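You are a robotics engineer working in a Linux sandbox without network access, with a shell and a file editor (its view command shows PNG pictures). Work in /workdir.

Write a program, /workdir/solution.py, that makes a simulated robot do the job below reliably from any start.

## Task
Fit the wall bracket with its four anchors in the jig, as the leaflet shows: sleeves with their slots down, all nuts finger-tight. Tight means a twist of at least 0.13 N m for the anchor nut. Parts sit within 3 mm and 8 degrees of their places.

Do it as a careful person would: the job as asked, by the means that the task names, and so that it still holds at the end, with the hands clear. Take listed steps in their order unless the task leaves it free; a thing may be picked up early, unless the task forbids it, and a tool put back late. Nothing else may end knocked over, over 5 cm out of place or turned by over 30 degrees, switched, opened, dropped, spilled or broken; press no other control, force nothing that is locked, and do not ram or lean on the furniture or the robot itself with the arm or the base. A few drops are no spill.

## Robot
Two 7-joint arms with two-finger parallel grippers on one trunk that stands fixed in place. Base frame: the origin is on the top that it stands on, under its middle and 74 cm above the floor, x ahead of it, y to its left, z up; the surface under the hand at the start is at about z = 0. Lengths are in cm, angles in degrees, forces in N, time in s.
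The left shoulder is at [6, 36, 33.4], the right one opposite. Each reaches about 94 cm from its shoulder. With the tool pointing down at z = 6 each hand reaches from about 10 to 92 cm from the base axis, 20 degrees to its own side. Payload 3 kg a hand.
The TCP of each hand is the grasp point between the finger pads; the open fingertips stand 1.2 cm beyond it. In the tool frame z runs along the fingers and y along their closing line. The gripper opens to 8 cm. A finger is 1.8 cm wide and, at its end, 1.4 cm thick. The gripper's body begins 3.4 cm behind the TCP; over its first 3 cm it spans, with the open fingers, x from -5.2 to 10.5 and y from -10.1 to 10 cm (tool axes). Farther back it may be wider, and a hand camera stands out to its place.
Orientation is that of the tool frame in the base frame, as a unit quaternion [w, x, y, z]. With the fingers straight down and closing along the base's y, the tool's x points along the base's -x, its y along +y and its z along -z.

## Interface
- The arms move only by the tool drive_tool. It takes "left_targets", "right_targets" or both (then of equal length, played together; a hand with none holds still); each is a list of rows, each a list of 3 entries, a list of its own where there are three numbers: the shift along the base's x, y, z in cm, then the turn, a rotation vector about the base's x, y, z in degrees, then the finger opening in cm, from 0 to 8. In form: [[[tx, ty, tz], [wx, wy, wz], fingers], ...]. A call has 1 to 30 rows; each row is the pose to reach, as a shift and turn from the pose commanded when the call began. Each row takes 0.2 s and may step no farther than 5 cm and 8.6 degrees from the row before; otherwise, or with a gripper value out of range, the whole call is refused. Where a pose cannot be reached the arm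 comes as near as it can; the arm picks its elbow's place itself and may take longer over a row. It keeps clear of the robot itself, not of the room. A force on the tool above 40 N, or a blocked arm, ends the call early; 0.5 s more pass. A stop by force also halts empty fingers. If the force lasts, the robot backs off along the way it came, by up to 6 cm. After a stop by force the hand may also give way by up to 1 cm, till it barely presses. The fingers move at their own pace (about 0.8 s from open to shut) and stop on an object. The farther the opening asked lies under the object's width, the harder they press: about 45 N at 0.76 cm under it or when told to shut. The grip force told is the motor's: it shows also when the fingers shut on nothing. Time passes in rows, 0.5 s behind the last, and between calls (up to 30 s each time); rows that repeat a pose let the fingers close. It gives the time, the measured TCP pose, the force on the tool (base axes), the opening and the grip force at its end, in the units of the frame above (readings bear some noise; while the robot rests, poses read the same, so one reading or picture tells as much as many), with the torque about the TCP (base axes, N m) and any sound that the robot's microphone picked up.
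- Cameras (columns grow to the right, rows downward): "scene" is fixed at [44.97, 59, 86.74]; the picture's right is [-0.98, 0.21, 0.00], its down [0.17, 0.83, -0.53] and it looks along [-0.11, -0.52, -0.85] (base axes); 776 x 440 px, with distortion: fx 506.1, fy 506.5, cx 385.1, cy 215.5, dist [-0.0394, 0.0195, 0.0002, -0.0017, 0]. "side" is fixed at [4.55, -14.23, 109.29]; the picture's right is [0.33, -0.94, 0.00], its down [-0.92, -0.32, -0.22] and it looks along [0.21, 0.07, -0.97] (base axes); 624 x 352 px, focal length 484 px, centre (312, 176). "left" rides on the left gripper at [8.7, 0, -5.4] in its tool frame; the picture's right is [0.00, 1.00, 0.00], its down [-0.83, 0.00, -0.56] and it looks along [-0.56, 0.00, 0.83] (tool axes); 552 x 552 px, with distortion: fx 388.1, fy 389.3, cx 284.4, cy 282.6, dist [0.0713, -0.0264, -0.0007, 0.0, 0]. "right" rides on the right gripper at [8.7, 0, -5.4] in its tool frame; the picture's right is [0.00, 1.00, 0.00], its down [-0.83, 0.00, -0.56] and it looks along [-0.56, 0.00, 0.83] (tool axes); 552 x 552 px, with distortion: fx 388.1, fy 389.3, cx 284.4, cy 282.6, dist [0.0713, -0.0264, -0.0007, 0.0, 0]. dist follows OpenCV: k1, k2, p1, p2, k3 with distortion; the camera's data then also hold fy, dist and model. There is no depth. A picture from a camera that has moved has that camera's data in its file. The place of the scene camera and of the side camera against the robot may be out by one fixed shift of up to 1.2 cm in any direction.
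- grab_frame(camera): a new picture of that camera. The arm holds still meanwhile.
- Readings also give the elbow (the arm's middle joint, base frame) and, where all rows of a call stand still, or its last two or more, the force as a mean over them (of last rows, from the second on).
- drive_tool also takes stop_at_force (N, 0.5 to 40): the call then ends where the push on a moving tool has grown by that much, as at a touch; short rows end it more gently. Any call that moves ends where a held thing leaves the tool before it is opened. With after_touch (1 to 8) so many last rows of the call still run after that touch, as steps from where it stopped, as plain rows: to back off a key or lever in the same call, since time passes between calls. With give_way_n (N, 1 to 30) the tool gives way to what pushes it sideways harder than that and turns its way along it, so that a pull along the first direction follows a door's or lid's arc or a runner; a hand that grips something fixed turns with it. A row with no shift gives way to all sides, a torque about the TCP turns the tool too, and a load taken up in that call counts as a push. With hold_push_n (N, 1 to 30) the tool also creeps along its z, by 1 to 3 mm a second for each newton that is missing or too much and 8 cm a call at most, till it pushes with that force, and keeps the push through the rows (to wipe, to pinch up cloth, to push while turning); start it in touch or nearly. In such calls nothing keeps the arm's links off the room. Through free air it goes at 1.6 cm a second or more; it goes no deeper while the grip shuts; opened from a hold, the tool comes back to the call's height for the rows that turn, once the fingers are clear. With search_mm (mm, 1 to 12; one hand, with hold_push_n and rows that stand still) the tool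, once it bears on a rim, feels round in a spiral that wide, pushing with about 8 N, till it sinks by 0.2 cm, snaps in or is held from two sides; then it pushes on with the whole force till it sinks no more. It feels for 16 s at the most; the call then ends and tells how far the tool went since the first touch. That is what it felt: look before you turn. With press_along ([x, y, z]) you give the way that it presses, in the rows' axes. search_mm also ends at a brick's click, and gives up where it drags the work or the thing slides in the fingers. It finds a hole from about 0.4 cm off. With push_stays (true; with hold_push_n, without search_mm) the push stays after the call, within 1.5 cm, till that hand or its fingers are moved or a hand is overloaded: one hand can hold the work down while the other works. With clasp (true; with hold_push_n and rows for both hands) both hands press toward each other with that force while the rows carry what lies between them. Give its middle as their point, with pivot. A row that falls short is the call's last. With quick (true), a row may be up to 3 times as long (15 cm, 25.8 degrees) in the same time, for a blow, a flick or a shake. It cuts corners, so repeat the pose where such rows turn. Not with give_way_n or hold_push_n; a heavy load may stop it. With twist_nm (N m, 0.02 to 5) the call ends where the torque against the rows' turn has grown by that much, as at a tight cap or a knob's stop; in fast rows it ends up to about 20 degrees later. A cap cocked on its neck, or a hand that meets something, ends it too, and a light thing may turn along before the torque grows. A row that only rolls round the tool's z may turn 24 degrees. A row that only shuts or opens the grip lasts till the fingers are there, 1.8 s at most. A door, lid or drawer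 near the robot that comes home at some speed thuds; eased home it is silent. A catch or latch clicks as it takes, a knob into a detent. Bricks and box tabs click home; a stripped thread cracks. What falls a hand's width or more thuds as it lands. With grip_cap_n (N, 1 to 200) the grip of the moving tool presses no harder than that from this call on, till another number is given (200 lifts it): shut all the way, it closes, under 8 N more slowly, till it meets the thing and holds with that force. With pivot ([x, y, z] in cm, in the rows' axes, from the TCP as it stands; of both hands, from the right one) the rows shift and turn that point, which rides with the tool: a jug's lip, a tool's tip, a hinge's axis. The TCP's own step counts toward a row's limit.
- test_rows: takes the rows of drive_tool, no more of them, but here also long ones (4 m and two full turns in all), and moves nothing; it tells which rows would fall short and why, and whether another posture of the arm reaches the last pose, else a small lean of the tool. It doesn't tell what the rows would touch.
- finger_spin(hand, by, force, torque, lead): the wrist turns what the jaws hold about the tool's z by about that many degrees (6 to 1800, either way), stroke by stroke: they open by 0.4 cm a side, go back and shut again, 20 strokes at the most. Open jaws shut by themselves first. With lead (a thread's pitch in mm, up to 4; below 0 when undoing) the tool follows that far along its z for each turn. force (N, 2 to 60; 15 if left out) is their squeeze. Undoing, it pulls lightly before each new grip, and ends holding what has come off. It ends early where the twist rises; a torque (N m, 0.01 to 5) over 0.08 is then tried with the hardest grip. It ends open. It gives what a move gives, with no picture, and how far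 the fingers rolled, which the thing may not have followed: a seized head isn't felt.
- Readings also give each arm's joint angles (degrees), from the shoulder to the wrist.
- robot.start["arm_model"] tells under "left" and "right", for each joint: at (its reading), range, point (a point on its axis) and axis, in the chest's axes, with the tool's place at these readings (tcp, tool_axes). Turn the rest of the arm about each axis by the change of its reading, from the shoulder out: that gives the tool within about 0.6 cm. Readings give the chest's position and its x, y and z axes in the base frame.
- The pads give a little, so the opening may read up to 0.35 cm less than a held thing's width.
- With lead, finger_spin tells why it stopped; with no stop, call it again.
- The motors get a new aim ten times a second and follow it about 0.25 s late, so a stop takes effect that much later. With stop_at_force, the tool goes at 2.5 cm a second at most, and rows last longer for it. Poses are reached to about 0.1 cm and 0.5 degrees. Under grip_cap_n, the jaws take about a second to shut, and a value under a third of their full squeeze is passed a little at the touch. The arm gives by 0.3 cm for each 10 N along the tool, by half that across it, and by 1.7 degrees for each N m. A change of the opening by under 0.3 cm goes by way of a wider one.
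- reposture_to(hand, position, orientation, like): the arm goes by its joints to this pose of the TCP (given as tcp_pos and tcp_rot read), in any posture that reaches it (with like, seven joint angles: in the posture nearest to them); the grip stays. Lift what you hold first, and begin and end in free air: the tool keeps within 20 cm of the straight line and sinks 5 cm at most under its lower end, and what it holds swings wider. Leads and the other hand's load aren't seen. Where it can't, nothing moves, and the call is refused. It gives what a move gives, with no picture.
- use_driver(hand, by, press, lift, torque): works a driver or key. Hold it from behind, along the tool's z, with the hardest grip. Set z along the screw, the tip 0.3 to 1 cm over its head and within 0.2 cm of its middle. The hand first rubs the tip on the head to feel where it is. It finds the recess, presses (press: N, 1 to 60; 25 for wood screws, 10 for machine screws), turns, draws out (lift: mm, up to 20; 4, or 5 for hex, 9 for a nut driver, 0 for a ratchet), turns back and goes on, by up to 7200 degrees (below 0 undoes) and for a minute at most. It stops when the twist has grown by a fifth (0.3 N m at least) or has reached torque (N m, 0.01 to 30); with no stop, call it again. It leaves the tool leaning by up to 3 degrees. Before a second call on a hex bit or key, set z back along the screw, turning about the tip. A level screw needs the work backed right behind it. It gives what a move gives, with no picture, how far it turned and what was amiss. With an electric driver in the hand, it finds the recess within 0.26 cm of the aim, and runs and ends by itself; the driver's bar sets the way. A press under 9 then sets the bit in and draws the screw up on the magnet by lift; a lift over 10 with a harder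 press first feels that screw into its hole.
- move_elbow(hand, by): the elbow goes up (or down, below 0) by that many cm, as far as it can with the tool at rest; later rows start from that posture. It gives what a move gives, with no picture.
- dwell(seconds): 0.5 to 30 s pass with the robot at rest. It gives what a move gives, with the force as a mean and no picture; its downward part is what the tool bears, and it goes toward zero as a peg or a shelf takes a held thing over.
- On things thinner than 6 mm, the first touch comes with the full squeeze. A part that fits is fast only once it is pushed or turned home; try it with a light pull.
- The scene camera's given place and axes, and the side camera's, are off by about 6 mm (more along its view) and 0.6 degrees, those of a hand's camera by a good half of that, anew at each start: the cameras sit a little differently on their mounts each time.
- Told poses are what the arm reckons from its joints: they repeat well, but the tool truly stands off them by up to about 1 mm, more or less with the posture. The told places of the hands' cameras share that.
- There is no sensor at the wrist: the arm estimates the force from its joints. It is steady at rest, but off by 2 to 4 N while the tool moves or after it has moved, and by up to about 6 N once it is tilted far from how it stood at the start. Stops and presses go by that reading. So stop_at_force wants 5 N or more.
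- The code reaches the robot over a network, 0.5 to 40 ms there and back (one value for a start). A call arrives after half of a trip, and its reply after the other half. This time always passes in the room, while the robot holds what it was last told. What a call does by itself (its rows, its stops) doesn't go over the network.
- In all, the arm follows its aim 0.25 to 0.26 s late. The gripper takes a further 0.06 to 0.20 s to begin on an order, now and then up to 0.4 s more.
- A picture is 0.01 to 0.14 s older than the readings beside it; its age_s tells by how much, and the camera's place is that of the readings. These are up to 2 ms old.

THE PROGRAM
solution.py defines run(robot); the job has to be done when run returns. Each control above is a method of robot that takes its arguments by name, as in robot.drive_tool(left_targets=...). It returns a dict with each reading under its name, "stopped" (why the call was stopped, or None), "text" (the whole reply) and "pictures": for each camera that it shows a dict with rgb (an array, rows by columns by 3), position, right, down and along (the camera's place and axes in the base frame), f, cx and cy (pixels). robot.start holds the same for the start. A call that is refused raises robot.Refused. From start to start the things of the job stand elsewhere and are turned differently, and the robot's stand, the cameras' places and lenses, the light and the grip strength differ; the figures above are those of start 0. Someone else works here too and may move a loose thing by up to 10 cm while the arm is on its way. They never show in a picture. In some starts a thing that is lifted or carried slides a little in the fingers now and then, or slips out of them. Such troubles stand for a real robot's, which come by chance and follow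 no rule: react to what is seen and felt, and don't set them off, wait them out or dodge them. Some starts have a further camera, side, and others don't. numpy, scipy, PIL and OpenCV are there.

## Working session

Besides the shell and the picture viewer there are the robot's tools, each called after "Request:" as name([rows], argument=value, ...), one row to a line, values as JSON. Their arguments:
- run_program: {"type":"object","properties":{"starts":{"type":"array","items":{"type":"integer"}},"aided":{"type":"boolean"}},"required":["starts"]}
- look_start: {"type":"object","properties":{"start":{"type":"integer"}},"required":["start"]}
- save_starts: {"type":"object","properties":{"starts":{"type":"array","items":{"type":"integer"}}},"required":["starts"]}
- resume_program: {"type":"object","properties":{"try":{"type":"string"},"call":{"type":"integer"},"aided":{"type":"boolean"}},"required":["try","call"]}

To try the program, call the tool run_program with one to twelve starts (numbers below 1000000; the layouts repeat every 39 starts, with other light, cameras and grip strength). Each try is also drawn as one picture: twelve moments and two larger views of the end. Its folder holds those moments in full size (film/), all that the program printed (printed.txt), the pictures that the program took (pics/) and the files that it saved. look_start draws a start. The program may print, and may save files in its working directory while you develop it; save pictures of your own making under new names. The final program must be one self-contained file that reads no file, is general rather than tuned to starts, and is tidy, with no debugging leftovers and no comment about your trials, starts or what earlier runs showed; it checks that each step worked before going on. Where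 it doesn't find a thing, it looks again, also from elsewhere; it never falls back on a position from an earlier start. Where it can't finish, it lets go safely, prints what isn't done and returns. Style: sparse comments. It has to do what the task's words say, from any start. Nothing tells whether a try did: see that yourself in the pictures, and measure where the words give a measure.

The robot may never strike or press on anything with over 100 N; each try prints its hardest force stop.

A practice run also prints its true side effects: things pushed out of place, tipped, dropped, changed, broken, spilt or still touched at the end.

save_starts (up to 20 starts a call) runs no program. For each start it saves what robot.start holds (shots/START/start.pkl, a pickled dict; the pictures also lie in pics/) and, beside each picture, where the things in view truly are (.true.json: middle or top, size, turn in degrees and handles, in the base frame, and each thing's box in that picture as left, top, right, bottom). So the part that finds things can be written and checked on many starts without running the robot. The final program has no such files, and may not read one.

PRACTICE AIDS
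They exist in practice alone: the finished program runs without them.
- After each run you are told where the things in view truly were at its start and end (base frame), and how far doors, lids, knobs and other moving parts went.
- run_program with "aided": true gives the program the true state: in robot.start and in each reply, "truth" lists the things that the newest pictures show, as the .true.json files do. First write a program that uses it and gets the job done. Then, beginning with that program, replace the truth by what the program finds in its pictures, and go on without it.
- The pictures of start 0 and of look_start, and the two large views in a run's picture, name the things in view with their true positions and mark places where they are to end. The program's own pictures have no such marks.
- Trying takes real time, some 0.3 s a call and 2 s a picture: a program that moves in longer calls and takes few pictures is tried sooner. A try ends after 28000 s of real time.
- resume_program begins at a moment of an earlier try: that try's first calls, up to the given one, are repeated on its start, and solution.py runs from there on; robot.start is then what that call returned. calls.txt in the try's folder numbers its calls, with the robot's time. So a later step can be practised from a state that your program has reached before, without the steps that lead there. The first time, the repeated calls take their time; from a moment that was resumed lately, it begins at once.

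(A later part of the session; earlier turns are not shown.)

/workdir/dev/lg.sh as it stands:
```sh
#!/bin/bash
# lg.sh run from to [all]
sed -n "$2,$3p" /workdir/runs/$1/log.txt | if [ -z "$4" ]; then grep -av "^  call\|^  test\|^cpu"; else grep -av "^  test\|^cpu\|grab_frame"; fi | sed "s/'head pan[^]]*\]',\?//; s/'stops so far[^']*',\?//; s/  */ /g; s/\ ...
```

View /workdir/dev/v.png

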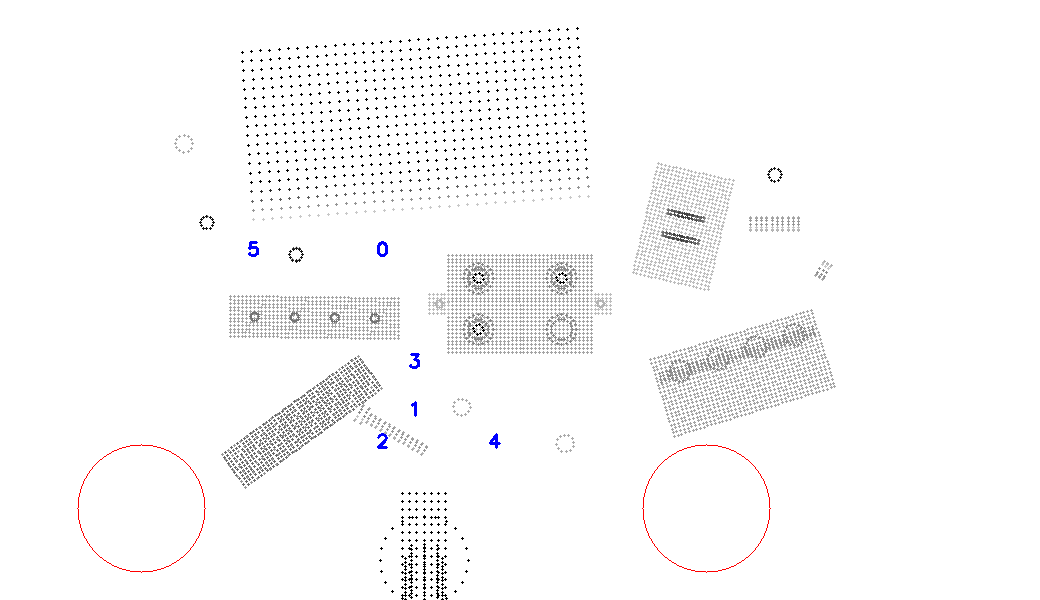

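```bash
cd /workdir/dev; grep -an "^DROP\|^LANDED\|^PRINT\|hanging\|style\|^SCATTER\|^set aside\|^pick\|lowered" ../runs/025_start514/log.txt | sed 's/  */ /g; s/\[ /[/g; s/\.00//g; s/ \(shift\|lift\|back\|down\|skew\|roll\|pinch\) 0\b\([^.]\)/\2/g; s/ \(shift\|lift\|back\|down\|skew\|roll\|pinch\) 0\b\([^.]\)/\2/g; s/ cost [0-9.]* \[.*//' | awk -F: '$1>1000' | grep -av "style.*slack 1.40 way" | cut -c1-190 | head -90
```

```text
1007: hanging? <washer [30.28 -2.22 10.21] y141 t49 s0.27> <washer [23.77 8.3 10.2 ] y-70 t52 s0.27> <washer [23.76 -2.2 10.19] y60 t42 s0.26>
1041:LANDED washer [26.7, -14.6, 1.8] y -73.0 t 23 found <washer [26.68 -14.7 1.53] y-2 t23 s0.65> off 0.29
1043: style cost 0 pitch 0 width 2.50 slack 1.40 down 0 way [0. 0. 12.]
1044:pick left <washer [28.48 -22.86 2.11] y0 t0 s0.64> yaw -56 pitch 0
1073: lowered washer 1 short -0.0 off [-0.02 -0.02]
1084: style cost 0 pitch 0 width 2.50 slack 1.40 down 0 way [0. 0. 12.]
1085:pick left <washer [30.29 -27.5 2.11] y0 t0 s0.59> yaw -56 pitch 0
1112: lowered washer 2 short -0.03 off [-0.02 0.01]
1124:PRINT Trying again: no hand can get at a washer
1144: hanging? <washer [23.68 -2.29 10.18] y49 t53 s0.27>
1178:LANDED washer [26.7, -14.6, 1.8] y -73.0 t 23 found <washer [26.64 -14.68 1.33] y0 t0 s0.64> off 0.48
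1180: style cost 5.80 pitch 18 width 2.50 slack 1.40 shift 0.60 skew 0 pinch 1 way [0. 0. 12.]
1181:pick left <washer [26.64 -14.68 1.33] y0 t0 s0.64> yaw -160 pitch 18
1215: lowered washer 3 short -0.07 off [-0. -0.05]
1228: style cost 0 pitch 0 width 1.86 slack 1.40 down 0 way [0. 0. 12.]
1229:pick left <nut [37.16 -13.05 0.43] y30 t0 s0.69> yaw 0 pitch 0
1256: lowered nut 0 short -0.12 off [0.02 -0.01]
1309: style cost 0 pitch 0 width 1.86 slack 1.40 down 0 way [0. 0. 12.]
1310:pick left <nut [15.7 -4.32 0.37] y32 t0 s0.75> yaw 12 pitch 0
1328:DROP nut 1 travel <nut [27.87 -2.54 16.14] y60 t0 s0>
1331:PRINT Trying again: let go
1354: hanging?
1388:LANDED nut [15.9, 4.3, 0.5] y -113.0 t 0 found <nut [15.88 4.32 0.4 ] y11 t0 s0.75> off 0.11
1389:LANDED nut [4.4, -14.1, 0.5] y -8.0 t 0 found <nut [4.45 -14.21 0.41] y36 t0 s0.78> off 0.15
1393: style cost 1.20 pitch 0 width 2.50 slack 1.40 lift -0.06 roll 0 pinch 1 way [0. 0. 5.9]
1394:pick right <washer [30.14 -2.18 9.27] y-0 t0 s0> yaw -256 pitch 0
1415:set aside washer [38.91 -11.06 1.42] pitch -1
1425: style cost 1.20 pitch 0 width 2.50 slack 1.40 down 0 pinch 1 way [0. 0. 12.]
1426:pick right <washer [39.01 -11.12 0.12] y-104 t0 s0> yaw -16 pitch 0
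1443:PRINT Trying again: a washer slipped out of the fingers
1463: hanging? <washer [30.25 -2.32 10.12] y133 t48 s0.27>
1497:LANDED nut [15.9, 4.3, 0.5] y -113.0 t 0 found <nut [15.91 4.27 0.34] y3 t0 s0.76> off 0.16
1498:LANDED nut [4.4, -14.1, 0.5] y -8.0 t 0 found <nut [4.44 -14.21 0.42] y-3 t0 s0.77> off 0.14
1502: style cost 1.20 pitch 0 width 2.50 slack 1.40 lift -0.06 roll 0 pinch 1 way [0. 0. 5.9]
1503:pick right <washer [23.81 8.2 9.27] y-0 t0 s0> yaw 64 pitch 0
1527:set aside washer [38.89 16.94 1.38] pitch -1
1539: style cost 1.20 pitch 0 width 2.50 slack 1.40 lift -0.06 roll 0 pinch 1 way [0. 0. 5.9]
1540:pick right <washer [23.77 -2.17 9.27] y-0 t0 s0> yaw 48 pitch 0
1562:set aside washer [34.94 -15.13 1.41] pitch -2
1570:PRINT Trying again: no hand can get at a part that lies on the jig
1589: hanging? <washer [30.3 -2.35 10.11] y134 t53 s0.30> <washer [23.87 8.26 10.12] y-93 t54 s0.28> <washer [23.75 -2.29 10.12] y70 t50 s0.23>
1623:LANDED nut [15.9, 4.3, 0.5] y -113.0 t 0 found <nut [15.92 4.25 0.34] y11 t0 s0.77> off 0.17
1624:LANDED nut [4.4, -14.1, 0.5] y -8.0 t 0 found <nut [4.45 -14.19 0.39] y50 t0 s0.77> off 0.16
1626: style cost 1.20 pitch 0 width 2.50 slack 1.40 lift -0.07 roll 0 pinch 1 way [0. 0. 12.]
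1627:pick left <washer [35.07 -15.06 0.06] y0 t0 s0.75> yaw -128 pitch 0
1644:PRINT Trying again: a washer slipped out of the fingers
1663: hanging? <washer [30.18 -2.23 10.21] y120 t44 s0.27> <washer [23.76 8.29 10.2 ] y-68 t53 s0.29> <washer [23.77 -2.25 10.19] y71 t43 s0.26>
1697:LANDED nut [15.9, 4.3, 0.5] y -113.0 t 0 found <nut [15.92 4.24 0.47] y2 t0 s0.70> off 0.07
1698:LANDED nut [4.4, -14.1, 0.5] y -8.0 t 0 found <nut [4.45 -14.26 0.4 ] y49 t0 s0.77> off 0.19
1700: style cost 1.20 pitch 0 width 2.50 slack 1.40 lift -0.07 roll 0 pinch 1 way [0. 0. 12.]
1701:pick right <washer [39.09 16.91 0.06] y0 t0 s0.70> yaw 0 pitch 0
1729: lowered washer 1 short 0.02 off [0.01 -0.04]
1740: style cost 1.20 pitch 0 width 2.50 slack 1.40 lift -0.03 roll 0 pinch 1 way [0. 0. 12.]
1741:pick right <washer [34.61 -15.01 0.1 ] y0 t0 s0.70> yaw -16 pitch 0
1766: lowered washer 2 short 0.05 off [0.05 -0.01]
1777:PRINT Trying again: a washer was not found
1796: hanging? <washer [23.83 -2.11 10.13] y98 t41 s0.24>
1830:LANDED nut [15.9, 4.3, 0.5] y -113.0 t 0 found <nut [15.93 4.29 0.37] y13 t0 s0.78> off 0.13
1831:LANDED nut [4.4, -14.1, 0.5] y -8.0 t 0 found <nut [4.45 -14.2 0.4 ] y-4 t0 s0.77> off 0.15
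1833:PRINT Trying again: a washer was not found
1851: hanging? <washer [23.69 -2.31 10.2 ] y51 t53 s0.27>
1885:LANDED nut [15.9, 4.3, 0.5] y -113.0 t 0 found <nut [15.91 4.27 0.36] y13 t0 s0.76> off 0.15
1886:LANDED nut [4.4, -14.1, 0.5] y -8.0 t 0 found <nut [4.45 -14.24 0.37] y52 t0 s0.77> off 0.20
1890: style cost 1.20 pitch 0 width 2.50 slack 1.40 lift -0.06 roll 0 pinch 1 way [0. 0. 5.9]
1891:pick right <washer [30.13 -2.18 9.27] y-0 t0 s0> yaw -256 pitch 0
1912:set aside washer [38.91 -11.06 1.35] pitch 0
1915:PRINT Trying again: a washer slipped out of the fingers
1934: hanging? <washer [30.21 -2.28 10.13] y140 t43 s0.30> <washer [23.76 -2.23 10.14] y61 t46 s0.24>
1968:LANDED nut [15.9, 4.3, 0.5] y -113.0 t 0 found <nut [15.92 4.26 0.33] y12 t0 s0.77> off 0.17
1969:LANDED nut [4.4, -14.1, 0.5] y -8.0 t 0 found <nut [4.42 -14.17 0.38] y50 t0 s0.76> off 0.14
1971: style cost 2.80 pitch -8 width 2.50 slack 1.40 lift -0.07 roll 0 pinch 1 way [0. 0. 12.]
1972:pick left <washer [34.58 -6.94 0.05] y0 t0 s0.78> yaw -184 pitch -8
1999:PRINT Trying again: a washer slipped out of the fingers
2019: hanging? <washer [30.33 -2.31 10.25] y-39 t42 s0.37> <washer [23.76 -2.25 10.19] y70 t44 s0.27>
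2053:LANDED nut [15.9, 4.3, 0.5] y -113.0 t 0 found <nut [15.93 4.22 0.34] y9 t0 s0.76> off 0.18
2054:LANDED nut [4.4, -14.1, 0.5] y -8.0 t 0 found <nut [4.44 -14.23 0.39] y48 t0 s0.77> off 0.17
2056: style cost 1 pitch 0 width 2.50 slack 1.40 lift 0.30 roll 0 way [0. 0. 5.75]
2057:pick right <washer [30.33 -2.31 10.25] y-39 t42 s0.37> yaw -220 pitch 0
2075:set aside washer [38.89 -11.06 1.73] pitch 0
2085: style cost 1.20 pitch 0 width 2.50 slack 1.40 down 0 pinch 1 way [0. 0. 12.]
2086:pick right <washer [39.02 -11.04 0.12] y-179 t0 s0> yaw -16 pitch 0
2102:PRINT Trying again: a washer slipped out of the fingers
2122: hanging? <washer [30. -2.04 10.68] y-0 t5 s0.27> <washer [23.72 -2.29 10.12] y71 t49 s0.24>
2156:LANDED nut [15.9, 4.3, 0.5] y -113.0 t 0 found <nut [15.92 4.26 0.41] y12 t0 s0.78> off 0.10
2157:LANDED nut [4.4, -14.1, 0.5] y -8.0 t 0 found <nut [4.41 -14.19 0.4 ] y51 t0 s0.77> off 0.14
2159: style cost 1.20 pitch 0 width 2.50 slack 1.40 lift 0.02 roll 0 pinch 1 way [0. 0. 12.]
2160:pick left <washer [38.43 -11.94 0.14] y0 t0 s0.72> yaw -16 pitch 0
2191: lowered washer 1 short 0.04 off [0.1 -0.03]
2202:PRINT Trying again: a washer was not found
2220: hanging? <washer [23.75 -2.23 10.19] y60 t42 s0.26>
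```

```bash
cd /workdir/dev; sed -n 95,370p p3.py
```

```text
def block(grid, raster, half, yaw, margin=1.0, middle=(0, 0), open_side=0.0):
    """How much an oblong stands out from its surroundings; open_side leaves out the margin beyond its +x side."""
    reach = norm(np.add(half, margin) + np.abs(middle))
    inside = oblong(grid, half, yaw, reach, middle)
    outside = oblong(grid, np.add(half, [margin - open_side / 2, margin]), yaw, reach, np.subtract(middle, [open_side / 2, 0])) - inside
    return cv2.filter2D(raster, -1, (inside / inside.sum() - outside / outside.sum()).astype(np.float32))


def disc(radius):
    return cv2.getStructuringElement(cv2.MORPH_ELLIPSE, (2 * int(radius) + 1,) * 2)


def slender(view, mask):
    """How much each pixel stands out as part of a narrow thing of the mask's colour."""
    scale = view.focal[0] * abs(view.axes[2, 2]) / (view.pos[2] - 2)
    raster = cv2.morphologyEx(mask(cv2.GaussianBlur(view.image(), (0, 0), 0.08 * scale)), cv2.MORPH_CLOSE, disc(0.45 * scale))
    return np.clip(cv2.morphologyEx(raster, cv2.MORPH_TOPHAT, disc(1.4 * scale)) / 0.6, 0, 1)


def brass_share(tracers, bolt):
    """How much of a bolt's shank shows as brass in the views."""
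    shares = []
    for tracer in tracers:
        pixels = tracer.view.project(bolt.pos + np.outer(np.linspace(2.6, 9.1, 14), bolt.axis))[None]
        seen = tracer.sample(tracer.free, pixels, cv2.INTER_NEAREST) > 0
        shares += list(tracer.sample(cv2.dilate(brass(tracer.smooth), disc(1)), pixels)[seen])
    return np.mean(shares) if shares else 0.0


def on_its_side(yaw, rise=0.0):
    return rz(yaw) @ turn(EY, 90 - rise)


def within(p, place, half):
    """Whether points lie in the oblong that has its middle and yaw at place."""
    return (np.abs((np.asarray(p)[..., :2] - place[:2]) @ rz(place[3])[:2, :2]) < half).all(-1)


BOARDS = {'washers': (np.array([5.0, 10.5]), DECK), 'rack': (np.array([2.5, 10.5]), 3.2), 'pegs': (np.array([2.5, 10.5]), DECK)}
STATIONS = np.outer([-7.5, -2.5, 2.5, 7.5], EY)
LEAFLET_HALF, LEAFLET_SLOPE = np.array([10.5, 21.0]), 57.0
LEAST_SEATED = {'bolt': 0.36, 'sleeve': 0.33, 'bracket': 0.35, 'washer': 0.57, 'nut': 0.48}
LEAST_SCORE = {'bolt': 0.32, 'sleeve': 0.42, 'bracket': 0.35, 'washer': 0.48, 'nut': 0.45}


def least_score(part):
    """Brass shows only faintly against the wood of the rack."""
    return LEAST_SCORE[part.kind] - 0.08 * (part.kind == 'bolt' and not part.lying and part.pos[2] > DECK / 2)


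def board_edges(name):
    half, top = BOARDS[name]
    holes = [circle(1.17, top, 1, 12, p) for p in STATIONS if name == 'rack']
    edges = np.vstack([slab(half, top, np.zeros(3), 0, 24)] + holes)
    return lambda eye: edges


class Survey:
    """Finds the things on the table in a set of views."""

    def __init__(self, views, low, high, jig, bases):
        self.views, self.tracers = views, [Tracer(v) for v in views]
        self.grid, self.rough, self.levels = Grid(low, high, 6), Grid(low, high, 3), {}
        self.jig, self.boards, self.parts = jig, {}, []
        self.leaflet = self.find_leaflet()
        places = self.grid.places()
        self.table = np.all([norm(places - base[:2]) > radius for base, radius in bases], 0) & (places[..., 0] < 63)
        if self.leaflet is not None:
            self.table &= ~within(places, self.leaflet, LEAFLET_HALF)
        self.find_boards()

    def find_parts(self, known, wanted):
        """Adds parts to the known ones, up to the wanted number of each kind."""
        self.parts = list(known)
        for finder, kinds in ((self.standing_bolts, ['bolt']), (self.bracket, ['bracket']), (self.standing_sleeves, ['sleeve']),
                              (lambda: self.strays('bolt'), ['bolt']), (lambda: self.strays('sleeve'), ['sleeve']),
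                              (self.rings, ['washer', 'nut'])):
            for part in sorted(finder() if any(wanted[kind] for kind in kinds) else (), key=lambda part: -part.score):
                if wanted[part.kind] and part.score > least_score(part) and not self.taken(part.middle):
                    self.parts.append(part)
                    wanted[part.kind] -= 1
        for place in (place for name, place in self.boards.items() if name == 'washers'):
            washers = [part.pos - place[:3] for part in self.parts if part.kind == 'washer' and within(part.pos, place, BOARDS['washers'][0])]
            place[3] += 180 * (sum(p @ rz(place[3]) @ EX for p in washers) < 0)

    def level(self, z):
        if z not in self.levels:
            self.levels[z] = mosaic(self.views, self.grid, z)
        return self.levels[z]

    def taken(self, p, room=1.3):
        """Whether a part that was found before fills this place."""
        for part in self.parts:
            if part.kind == 'bracket':
                if p[2] < part.pos[2] + 0.5 and part.pos[2] < 5 and within(p, np.r_[part.pos, part.yaw], PLATE_HALF):
                    return True
            else:
                along = np.clip((p - part.pos) @ part.axis, -2 * (not part.lying), LENGTH[part.kind] + 2 * (not part.lying))
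                if norm(p - part.pos - along * part.axis) < room:
                    return True
        return False

    def on_plate(self, p):
        """Whether places lie on the fitted bracket, off its bolts."""
        bolts = self.jig[:2] + (CORNERS @ rz(self.jig[3]).T)[:, :2]
        fitted = any(part.kind == 'bracket' and part.pos[2] > 8 for part in self.parts)
        return fitted & within(p, self.jig, PLATE_HALF) & (norm(p[..., None, :2] - bolts).min(-1) > 1.3)

    def floors(self, p):
        """The levels on which a thing may rest at this place."""
        out = {0.0}
        if within(p, self.jig, JIG_HALF + 0.5):
            out = {DECK} | (out if not within(p, self.jig, JIG_HALF - 0.5) else set())
        if self.on_plate(p):
            out.add(SEAT['washer'])
        for name, place in self.boards.items():
            half, top = BOARDS[name]
            if within(p, place, half + 0.5):
                out = {top} | (out if not within(p, place, half - 0.5) else set()) | ({RAIL} if name == 'washers' else set())
        return sorted(out)

    def rack_holes(self):
        return placed(STATIONS, self.boards['rack']) if 'rack' in self.boards else ()

    def watching(self, p, most=4):
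        """The nearest views that show a point."""
        return sorted((t for t in self.tracers if t.shows(p)), key=lambda t: norm(t.view.pos - p))[:most]

    def best(self, guesses, reach=0.4, tries=1, **freedom):
        """The guess that the views bear out best, fitted."""
        tracers = self.watching(guesses[0].middle)
        if not tracers:
            return guesses[0]
        return max((refine(tracers, guess, **freedom) for guess in seek(tracers, guesses, reach)[:tries]), key=lambda part: part.score)

    def find_leaflet(self):
        image = self.level(0.7)[::2, ::2]
        white = np.clip((brightness(image) - 110) / 30, 0, 1) * np.clip(2 - np.abs(tints(image)[1] + 0.03) / 0.06, 0, 1)
        white *= np.clip(2 - np.abs(tints(image)[0]) / 0.08, 0, 1)
        score, yaws = sweep(range(-40, 41, 2), lambda yaw: block(self.rough, white, (0.8, 21), yaw, 1.0, (0.8, 0), 1.0))
        for p, cell in peaks(self.rough, score * (self.rough.places()[..., 0] > 30), 0.4, 5, 1):
            return np.r_[at_height(p, 0) + rz(yaws[cell]) @ EX * LEAFLET_HALF[0], yaws[cell]]

    def find_boards(self):
        wood = np.clip((tints(self.level(2.1)[::2, ::2])[0] - 0.12) / 0.08, 0, 1) * self.table[::2, ::2]
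        for names in (['washers'], ['rack', 'pegs'], ['rack', 'pegs']):
            names = [name for name in names if name not in self.boards]
            half = BOARDS[names[0]][0]
            score, yaws = sweep(range(-90, 90, 3), lambda yaw: block(self.rough, wood, half, yaw))
            for p, cell in peaks(self.rough, score, 0.55, 5, 1):
                fits, tracers = {}, self.watching(at_height(p, 1), 6)
                for name in names if tracers else ():
                    x = fit(tracers, board_edges(name), upright, [*p, 0, yaws[cell]], [1, 1, 0.05, 3], (7, 5, 3, 2))
                    fits[support(tracers, board_edges(name), upright, x)[0]] = name, x
                    wood *= ~within(self.rough.places(), x, half + 0.3)
                if fits:
                    self.boards.update([fits[max(fits)]])

    def standing_bolts(self):
        columns = np.min([mean_over(brass(self.level(z)), band(self.grid, 0, 0.45)) for z in (6.0, 7.2, 10.0)], 0)
        columns -= 0.5 * mean_over(brass(self.level(10.0)), band(self.grid, 0.8, 1.2))
        for p, _ in peaks(self.grid, columns * self.table, 0.3, 1.5, 10):
            floors = [DECK] if any(norm(hole[:2] - p) < 1 for hole in self.rack_holes()) else self.floors(p)
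            if not self.taken(at_height(p, 6)):
                part = self.best([Part('bolt', at_height(p, floor)) for floor in floors])
                part.score -= 2 * max(0.85 - brass_share(self.watching(part.middle, 6), part), 0)
                yield part

    def standing_sleeves(self):
        for floor in (0.0, DECK):
            image = self.level(floor + LENGTH['sleeve'])
            ring = radial(self.grid, np.log(brightness(image) + 20), 0.6, 0.03)
            ring -= mean_over(np.clip(tints(image)[0] * 5, 0, 1), band(self.grid, 0.6, 0.8))
            for p, _ in peaks(self.grid, ring * self.table, 0.3, 1.5, 16):
                if floor in self.floors(p) and not self.taken(at_height(p, 4)):
                    yield self.best([Part('sleeve', at_height(p, floor))], 0.25)

    def stack(self, kind, tracers, grid, heights):
        """For each height, how much the views agree on something slender of the kind's colour, besides the known parts."""
        total, count = np.zeros((2, len(heights), *grid.shape), np.float32)
        for view in (tracer.view for tracer in tracers):
            free = view.open_area()
            for part in self.parts:
                cv2.fillConvexPoly(free, cv2.convexHull(view.project(solid(part)).astype(np.int32)), 0)
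            free = cv2.erode(free, disc(2))
            raster = np.dstack([slender(view, brass if kind == 'bolt' else steel) * free, free])
            for k, z in enumerate(heights):
                flat = cv2.remap(raster, view.pixels(grid, z), None, cv2.INTER_LINEAR)
                total[k] += flat[..., 0]
                count[k] += flat[..., 1]
        return total / np.maximum(count, 1.4)

    def stray(self, kind, p, earlier=()):
        """The bolt or sleeve that lies or leans near this point, at whatever height."""
        grid, heights, half = Grid(p[:2] - 10, p[:2] + 10, 4), np.arange(0, 11, 0.5), LENGTH[kind] / 2
        stack = self.stack(kind, self.watching(p, 6), grid, heights)
        along, weights = np.r_[np.linspace(0.4 - half, half - 0.4, 9), -half - 0.5, half + 0.5], np.r_[[1 / 9] * 9, -0.2, -0.2]

        def agreement(middles, R):
            points = middles + along[:, None, None] * R[:, 2]
            cells = [points[..., 2] * 2, *np.moveaxis(grid.cell(points), -1, 0)]
            return weights @ map_coordinates(stack, cells, order=1, mode='nearest') * (points[0, :, 2] > 0.4)

        middles, guesses = lattice((3, 0.3), (3, 0.3), (2.8, 0.35)) + at_height(p, 3.45), []
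        middles = middles[np.argsort(-map_coordinates(stack, [middles[:, 2] * 2, *grid.cell(middles).T], order=1))[:900]]
        for R in (on_its_side(yaw, slope) for slope in range(0, 81, 8) for yaw in range(0, 360 if slope else 180, 6)):
            scores = agreement(middles, R)
            guesses.append(Part.centred(kind, middles[scores.argmax()], R, scores.max() - 0.05 * R[2, 2]))
        guesses = sorted(guesses, key=lambda part: -part.score)[:4]
        note('   stray', p, *guesses[:2])
        agreed = guesses[0].score
        if agreed < 0.66:
            return Part(kind, p)
        tracers = self.watching(p, 7)
        guesses = seek(tracers, guesses + [flipped(guess) for guess in guesses], 0.4) + list(earlier)
        fits = [refine(tracers, refine(tracers, guess, 0.4, 5), 0.3, 4) for guess in guesses]
        part = max(fits, key=lambda part: part.score + 0.5 * agreement(part.middle[None], part.rot)[0])
        floors = {self.floors(place)[-1] for place in (part.pos, part.middle, part.top)}
        if len(floors) == 1:
            level = Part.centred(kind, at_height(part.middle, min(floors) + 0.8), on_its_side(part.yaw, -2.4 * (kind == 'bolt')))
            level = refine(tracers, seek(tracers, [level])[0], 0.1, 1)
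            part = level if level.score > part.score - 0.07 and abs(level.middle[2] - part.middle[2]) < 0.7 else part
        part.score += (agreed - 0.8) / 2
        return flipped(part) if kind == 'sleeve' and slot_side(tracers, part) < 0 else part

    def strays(self, kind):
        stack = self.stack(kind, self.tracers, self.rough, (0.8, 2.2, 3.8, 5.2))
        bars = np.max([sweep(range(0, 180, 10), lambda yaw: mean_over(layer, oblong(self.rough, (2.6, 0.4), yaw, 3)))[0] for layer in stack], 0)
        places = [at_height(p, 2) for p, _ in peaks(self.rough, bars * self.table[::2, ::2], 0.45, 4, 6)]
        places += [hole + 4 * UP for hole in self.rack_holes() if kind == 'bolt' and not self.taken(hole + 4 * UP)]
        return [self.stray(kind, p) for p in places]

    def relocate(self, part, tracers):
        """Fits a bolt or sleeve that was found lying anew, with the help of closer views."""
        self.tracers += tracers
        self.parts.remove(part)
        again = self.stray(part.kind, part.middle, [part])
        self.parts += [again] * bool(again.score > least_score(again) - 0.05)

    def blobs(self, mask, radius, least, most):
        responses = []
        for z, area in ((0.7, self.table), (2.1, self.table), (9.8, self.on_plate(self.grid.places()))):
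            raster = mask(self.level(z))
            outside = [mean_over(raster, band(self.grid, 1.5, 2.0, a)) for a in range(0, 360, 90)]
            responses.append(area * (mean_over(raster, band(self.grid, 0, radius)) - (np.max if mask is glare else np.mean)(outside, 0)))
        return peaks(self.grid, np.max(responses, 0), least, 1.5, most)

    def rings(self):
        """Nuts and washers."""
        for p, _ in self.blobs(brass, 1.15, 0.15, 24) + self.blobs(glare, 1.05, 0.25, 8):
            floors = [floor for floor in self.floors(p) if not self.taken(at_height(p, floor + 0.5), 1.7)]
            guesses = [Part('washer', at_height(p, floor)) for floor in floors]
            guesses += [Part('nut', at_height(p, floor), rz(a)) for floor in floors for a in range(0, 60, 15)]
            if not guesses:
                continue
            part = self.best(guesses, 0.5)
            free = self.best([part], 0.1, rise=0.3, lean=15)
            others = [free] if free.pos[2] > part.pos[2] + (0.05 if free.tilt > 8 else 0.2) else []
            if part.score < 0.65:
                poses = itertools.product(floors, range(0, 180, 20))
                others.append(self.best([Part.centred('nut', at_height(p, z + 0.95), on_its_side(a)) for z, a in poses], 0.5))
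            yield max([part] + others, key=lambda other: other.score + 0.03 * (other is part) + 0.04 * other.lying)

    def bracket(self):
        image = self.level(0.7)[::2, ::2]
        dark = np.clip((85 - brightness(image)) / 30, 0, 1) * np.clip((tints(image)[1] + 0.14) / 0.08, 0, 1)
        dark *= (brightness(image) > 0) * self.table[::2, ::2]
        score, yaws = sweep(range(0, 180, 5), lambda yaw: block(self.rough, dark, PLATE_HALF, yaw))
        for p, cell in peaks(self.rough, score, 0.3, 5, 1):
            guesses = [Part('bracket', at_height(p, floor), rz(yaws[cell] + a)) for floor in (0, DECK) for a in range(-4, 5, 2)]
            part = self.best(guesses, 0.7)
            tracers, fits = self.watching(part.middle), [part]
            for way, angle in itertools.product(around(8), (8, 22, 38)) if tracers and part.score < 0.52 else ():
                guess = Part('bracket', at_height(part.pos, angle / 9), part.rot @ turn(way, angle))
                fits.append(refine(tracers, refine(tracers, guess, 1, 10, reaches=(24, 20, 16, 12, 9, 6)), 0.5, 5))
            yield max(fits, key=lambda other: other.score + 0.08 * (other is part))
```

```bash
cd /workdir/dev; W=175 ./lg.sh 025_start514 1386 1392 | cut -c1-700; W=900 ./lg.sh 025_start514 1387 1387 | grep -o "<nut[^>]*>"; for r in "1432 1443" "1634 1644" "1707 1720" "1904 1915" "1980 1999" "2093 2102"; do W=150 ./lg.sh 025_start514 $r all | grep -av "TRUTH.*nut\|seen"; echo; done
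```

```text
survey [54.83 8.57 0. -2. ] {'washers': array([25.09, -21.62, -0.14, 21.23]), 'pegs': array([30.55, 28.49, -0.16, -0.19]), 'rack': array([22.8 , 29.54, -0.08, 5.75])} <nut [4.
LANDED nut [15.9, 4.3, 0.5] y -113.0 t 0 found <nut [15.88 4.32 0.4 ] y11 t0 s0.75> off 0.11
LANDED nut [4.4, -14.1, 0.5] y -8.0 t 0 found <nut [4.45 -14.21 0.41] y36 t0 s0.78> off 0.15
CHECKPOINT 40 advance nut918 clock 1355.1
CHECKPOINT 41 advance washer918 clock 1355.1
<nut [4.45 -14.21 0.41] y36 t0 s0.78>
<nut [15.88 4.32 0.4 ] y11 t0 s0.75>
<nut [36.23 -4.91 0.94] y79 t90 s0.46>
right dr 1392.0 [38.94 -11.16 4.55] 3.94 0.1 [-0.3, -0.1, -0.4] [35.7 16.6 1.1 152.3 0. 11.1 52.9] #943
 TRUTH bracket [27.0, 2.9, 11.1] y-90 t0 washer [39.0, -11.0, 0.1] y165 t0
right dr 1393.9 [38.99 -11.13 1.92] 3.94 0.0 [-0.6, 0.8, 0.8] [35.9 21.9 0.9 150.8 -0.1 7.3 53. ] #945
right dr 1395.5 [38.95 -11.11 1.4 ] 3.94 0.1 [-0.7, 0.1, 1.0] [37. 22.9 -0.1 150.4 -0.7 7. 53.4] #946
right dr 1397.3 [38.93 -11.11 1.18] 3.94 0.0 [0.4, 0.6, 0.4] [37. 23.3 0. 150.3 -0.7 6.6 53.3] #947 ["stopped in row 6 (right hand): touch
right dr 1398.0 [38.94 -11.09 1.29] 3.94 0.0 [-0.5, -0.1, -0.1] [37.1 23.1 -0.1 150.3 -0.7 6.8 53.4] #948
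right dr 1399.1 [38.94 -11.1 1.28] 2.42 30.8 [-1.2, 1.0, 0.8] [37.5 23.1 -0.5 150.5 -0.9 6.4 53.6] #949
right dr 1401.3 [38.99 -11.13 17.02] 2.42 31.1 [-0.9, 0.8, -0.4] [37.1 -5.9 0. 153.5 -0.5 32.4 53.2] #950
right dr 1403.0 [30.03 -2.23 16.92] 0.0 23.0 [0.1, -0.6, 0.2] [43.5 -5.5 11.4 152.9 1.8 33.1 85.1] #951 ['heard: thud', 'stopped in row 5 (right hand)
PRINT Trying again: a washer slipped out of the fingers

left dr 1595.3 [35. -15.03 4.43] 3.86 0.2 [0.6, 1.8, 2.1] [58.5 33.8 1.7 118. -1.5 28. -67.2] #1081
 TRUTH bracket [27.0, 2.9, 11.1] y-90 t0 washer [35.1, -14.9, 0.1] y-45 t0
left dr 1597.2 [35.02 -15.06 1.86] 3.86 0.0 [-1.8, 2.4, 2.9] [58.7 37.4 1.5 116.5 -2. 26.4 -66.2] #1083
left dr 1598.8 [35.04 -15. 1.34] 3.86 0.1 [0.2, 1.8, 1.9] [59. 38. 1.3 116.7 -2.2 25.2 -65.7] #1084
left dr 1600.2 [35.05 -15.04 1.24] 3.86 0.1 [0.8, 1.0, 2.8] [58.9 38.2 1.3 116.5 -2.2 25.2 -65.7] #1085 ["stopped in row 5 (left hand): touch
left dr 1601.0 [35.07 -15.02 1.36] 3.86 0.0 [0.9, 1.5, 1.3] [58.9 38.1 1.3 116.6 -2.2 25.2 -65.6] #1086
left dr 1601.9 [35.07 -15.02 1.35] 2.42 30.9 [1.2, 1.3, 1.6] [58.9 38.1 1.3 116.6 -2.2 25.2 -65.6] #1087
left dr 1603.7 [34.96 -15.12 13.97] 0.0 21.7 [0.7, 1.0, 2.4] [56.9 22. 3.6 119.7 -2.5 37.7 -65.4] #1088 ['heard: thud', 'stopped in row 7 (left hand):
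PRINT Trying again: a washer slipped out of the fingers

right dr 1666.8 [39.03 16.92 4.52] 3.94 0.0 [0.5, -0.4, -0.9] [56.7 38.1 1.3 109.3 -1.1 32.7 58.6] #1133
 TRUTH bracket [27.0, 2.9, 11.1] y-90 t0 washer [39.0, 17.0, 0.1] y-165 t0
right dr 1668.6 [39.04 16.93 1.86] 3.94 0.1 [-1.6, 0.1, 0.1] [57.1 41.5 0.9 108.4 -1.6 29.9 59.1] #1135
right dr 1670.2 [39.04 16.93 1.27] 3.94 0.0 [-0.5, 0.6, 1.7] [56.7 42.3 1.2 107.9 -1.3 29.9 58.7] #1136
right dr 1671.9 [39.04 16.92 1.14] 3.94 0.1 [-1.0, 0.2, 1.0] [56.8 42.5 1.2 107.8 -1.3 29.8 58.7] #1137 ["stopped in row 6 (right hand): touch
right dr 1672.6 [39.05 16.93 1.27] 3.94 0.0 [-0.4, 0.2, 0.0] [56.7 42.4 1.2 107.9 -1.3 29.9 58.7] #1138
right dr 1673.5 [39.05 16.93 1.26] 2.42 30.8 [-0.7, -0.3, -0.2] [56.7 42.4 1.2 107.9 -1.3 29.9 58.7] #1139
right dr 1675.7 [39.01 16.85 16.99] 2.42 31.2 [-1.3, 1.7, 0.1] [56.1 24.2 2. 110.5 -0.9 45.4 58.4] #1140
right dr 1676.5 [38.99 16.9 20.5 ] 2.42 31.1 [0.3, 0.1, -0.5] [55.9 21.1 2.2 109.5 -0.8 49.5 58.5] #1141
right rp 1678.4 [30.18 -2.23 20.55] 2.42 31.0 [-1.7, 1.1, -0.6] [53.4 -10.7 1.1 151.8 0.3 38.8 74.5] #1142
right dr 1679.4 [30.12 -2.26 17.05] 2.42 31.1 [-3.0, 0.6, 1.1] [53.1 -5.8 1.4 153.2 0.4 32.6 74.8] #1143

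right dr 1834.0 [30.23 -2.31 10.5 ] 3.24 0.1 [-0.9, 1.2, 0.7] [51.3 5.5 2.8 153.3 -1.4 21.6 -48.5] #1257
right dr 1835.3 [30.25 -2.28 10.37] 3.24 0.1 [-0.9, 0.5, 0.7] [51.3 5.8 2.8 153.2 -1.4 21.4 -48.5] #1258 ["stopped in row 4 (right hand): touch
right dr 1836.0 [30.14 -2.29 10.45] 3.24 0.2 [-1.1, -0.3, 1.1] [51.4 5.6 2.9 153.4 -1.4 21.5 -48.4] #1259
right dr 1836.9 [30.16 -2.3 10.42] 2.42 30.9 [-2.0, 0.3, 0.0] [51.3 5.6 2.8 153.4 -1.4 21.4 -48.4] #1260
right dr 1838.5 [30.21 -2.33 17.02] 2.42 31.0 [-1.6, 0.3, -0.4] [50.9 -5.6 3.5 152.9 0.2 33.1 -49.7] #1261
 TRUTH bracket [27.0, 2.9, 11.1] y-90 t0 washer [32.8, 0.9, 1.3] y-60 t0 bolt [30.2, -2.2, 5.9] y92 t0 sleeve [30.2, -2.2, 5.8] y-165 t0 washer [30.2,
 in fingers washer [-0.08 -0.01 0.04 0.03 0.45 -0. ] 0.82 grid [0. 0. 0. 0. 0. 0.] 0.8
set aside washer [38.91 -11.06 1.35] pitch 0
right dr 1839.6 [30.21 -2.3 20.58] 2.42 30.6 [0.1, 1.1, -0.9] [50.8 -10.8 3.6 151.8 0.7 39.3 -50.1] #1263
right rp 1841.6 [35.4 -6.89 20.52] 0.0 22.8 [-0.7, 0.1, 0.8] [39.6 -11. 5.3 152.1 1.4 38.9 -1.4] #1264 ['heard: thud', 'stopped (right hand): the held
PRINT Trying again: a washer slipped out of the fingers

 TRUTH bracket [27.0, 2.9, 11.1] y-90 t0 washer [34.5, -6.8, 0.1] y-105 t0
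left dr 1905.2 [34.56 -6.9 1.98] 3.9 0.0 [-0.8, 1.4, 1.6] [51.4 30.8 4. 128.5 9.9 25.9 -137.8] #1311
left dr 1906.8 [34.51 -6.88 1.47] 3.9 0.2 [0.2, 2.0, 2.9] [51.3 31.6 4.2 128.3 9.6 25.4 -138.1] #1312
left dr 1908.3 [34.52 -6.91 1.35] 3.9 0.1 [0.2, 2.2, 3.6] [51.3 31.8 4.2 128.2 9.5 25.3 -138.1] #1313 ["stopped in row 5 (left hand): touch
left dr 1909.0 [34.5 -6.92 1.45] 3.9 0.0 [0.6, 1.8, 0.9] [51.2 31.6 4.2 128.2 9.5 25.4 -138.1] #1314
left dr 1909.9 [34.5 -6.92 1.44] 2.42 30.8 [0.5, 1.8, 1.0] [51.2 31.6 4.2 128.2 9.5 25.4 -138.1] #1315
left dr 1912.3 [34.51 -6.81 17.19] 2.42 31.1 [0.0, 1.7, 1.0] [49.4 10.3 5.6 130.4 7.1 44.5 -134.5] #1316
left dr 1913.7 [30.36 -2.23 17.26] 2.42 31.1 [1.0, 0.9, 0.7] [48.6 2.2 7.8 141. 5.7 43.7 -152. ] #1317
 TRUTH bracket [27.0, 2.9, 11.1] y-90 t0 washer [32.8, 0.9, 1.3] y-60 t0 bolt [30.2, -2.2, 5.9] y92 t0 sleeve [30.2, -2.2, 5.8] y-165 t0 washer [30.4,
 in fingers washer [-0.01 0.04 0.07 0.13 -0.3 -0. ] 0.83 grid [0.06 0.06 0. 0. 0. 0. ] 0.8
 tip 0 [0.02 -0.1 9.4 ] 0.51
 tip 1 [-0. -0.03 9.4 ] 0.75
left dr 1914.7 [30.38 -2.41 17.25] 2.42 31.1 [0.9, 2.4, 0.6] [48.6 2.3 7.9 141.1 6. 43.2 -152.7] #1319
left dr 1915.8 [30.46 -2.27 12.65] 2.42 31.1 [0.0, 1.9, 1.7] [48.3 8.6 8.1 141.6 4.9 36.7 -152.3] #1320
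left dr 1916.7 [30.4 -2.35 12.67] 2.42 31.5 [0.7, 2.3, 1.7] [48.4 8.7 8.1 141.5 4.9 36.8 -152.2] #1321
left dr 1919.0 [30.45 -2.35 11.98] 0.0 24.0 [-0.4, 0.4, 2.8] [48.2 9.7 8.2 141.5 4.8 35.8 -152.2] #1322 ["stopped in row 9 (left hand): touch
PRINT Trying again: a washer slipped out of the fingers

 TRUTH bracket [27.0, 2.9, 11.1] y-90 t0 washer [39.1, -10.9, 0.1] y92 t0
right dr 2007.7 [39.08 -10.98 1.95] 3.9 0.1 [-1.0, 0.2, 0.4] [35.1 21.9 1.2 150.5 -3.9 7.6 55.8] #1387
right dr 2009.2 [39.09 -11.05 1.33] 3.9 0.1 [-1.4, 1.1, 0.2] [35.2 23.1 1. 150.2 -4. 6.7 55.9] #1388
right dr 2011.0 [39.04 -11.06 1.19] 3.9 0.1 [-1.1, 0.7, 0.2] [35.2 23.4 1. 150.1 -3.9 6.5 55.8] #1389 ["stopped in row 6 (right hand): touch
right dr 2011.7 [39.05 -11.04 1.27] 3.9 0.0 [-0.4, 1.2, 0.2] [35.2 23.2 1. 150.2 -3.9 6.6 55.9] #1390
right dr 2012.8 [39.05 -11.06 1.27] 2.42 31.3 [-1.6, 1.0, -1.4] [34.2 23.2 1.9 150.4 -3.6 6.2 55.3] #1391
right dr 2014.4 [39.03 -11.08 9.68] 0.0 24.2 [-1.0, 1.0, -0.3] [31.8 6.8 4.9 154. -0.9 18.7 53.4] #1392 ['stopped in row 5 (right hand): the held thin
PRINT Trying again: a washer slipped out of the fingers
```

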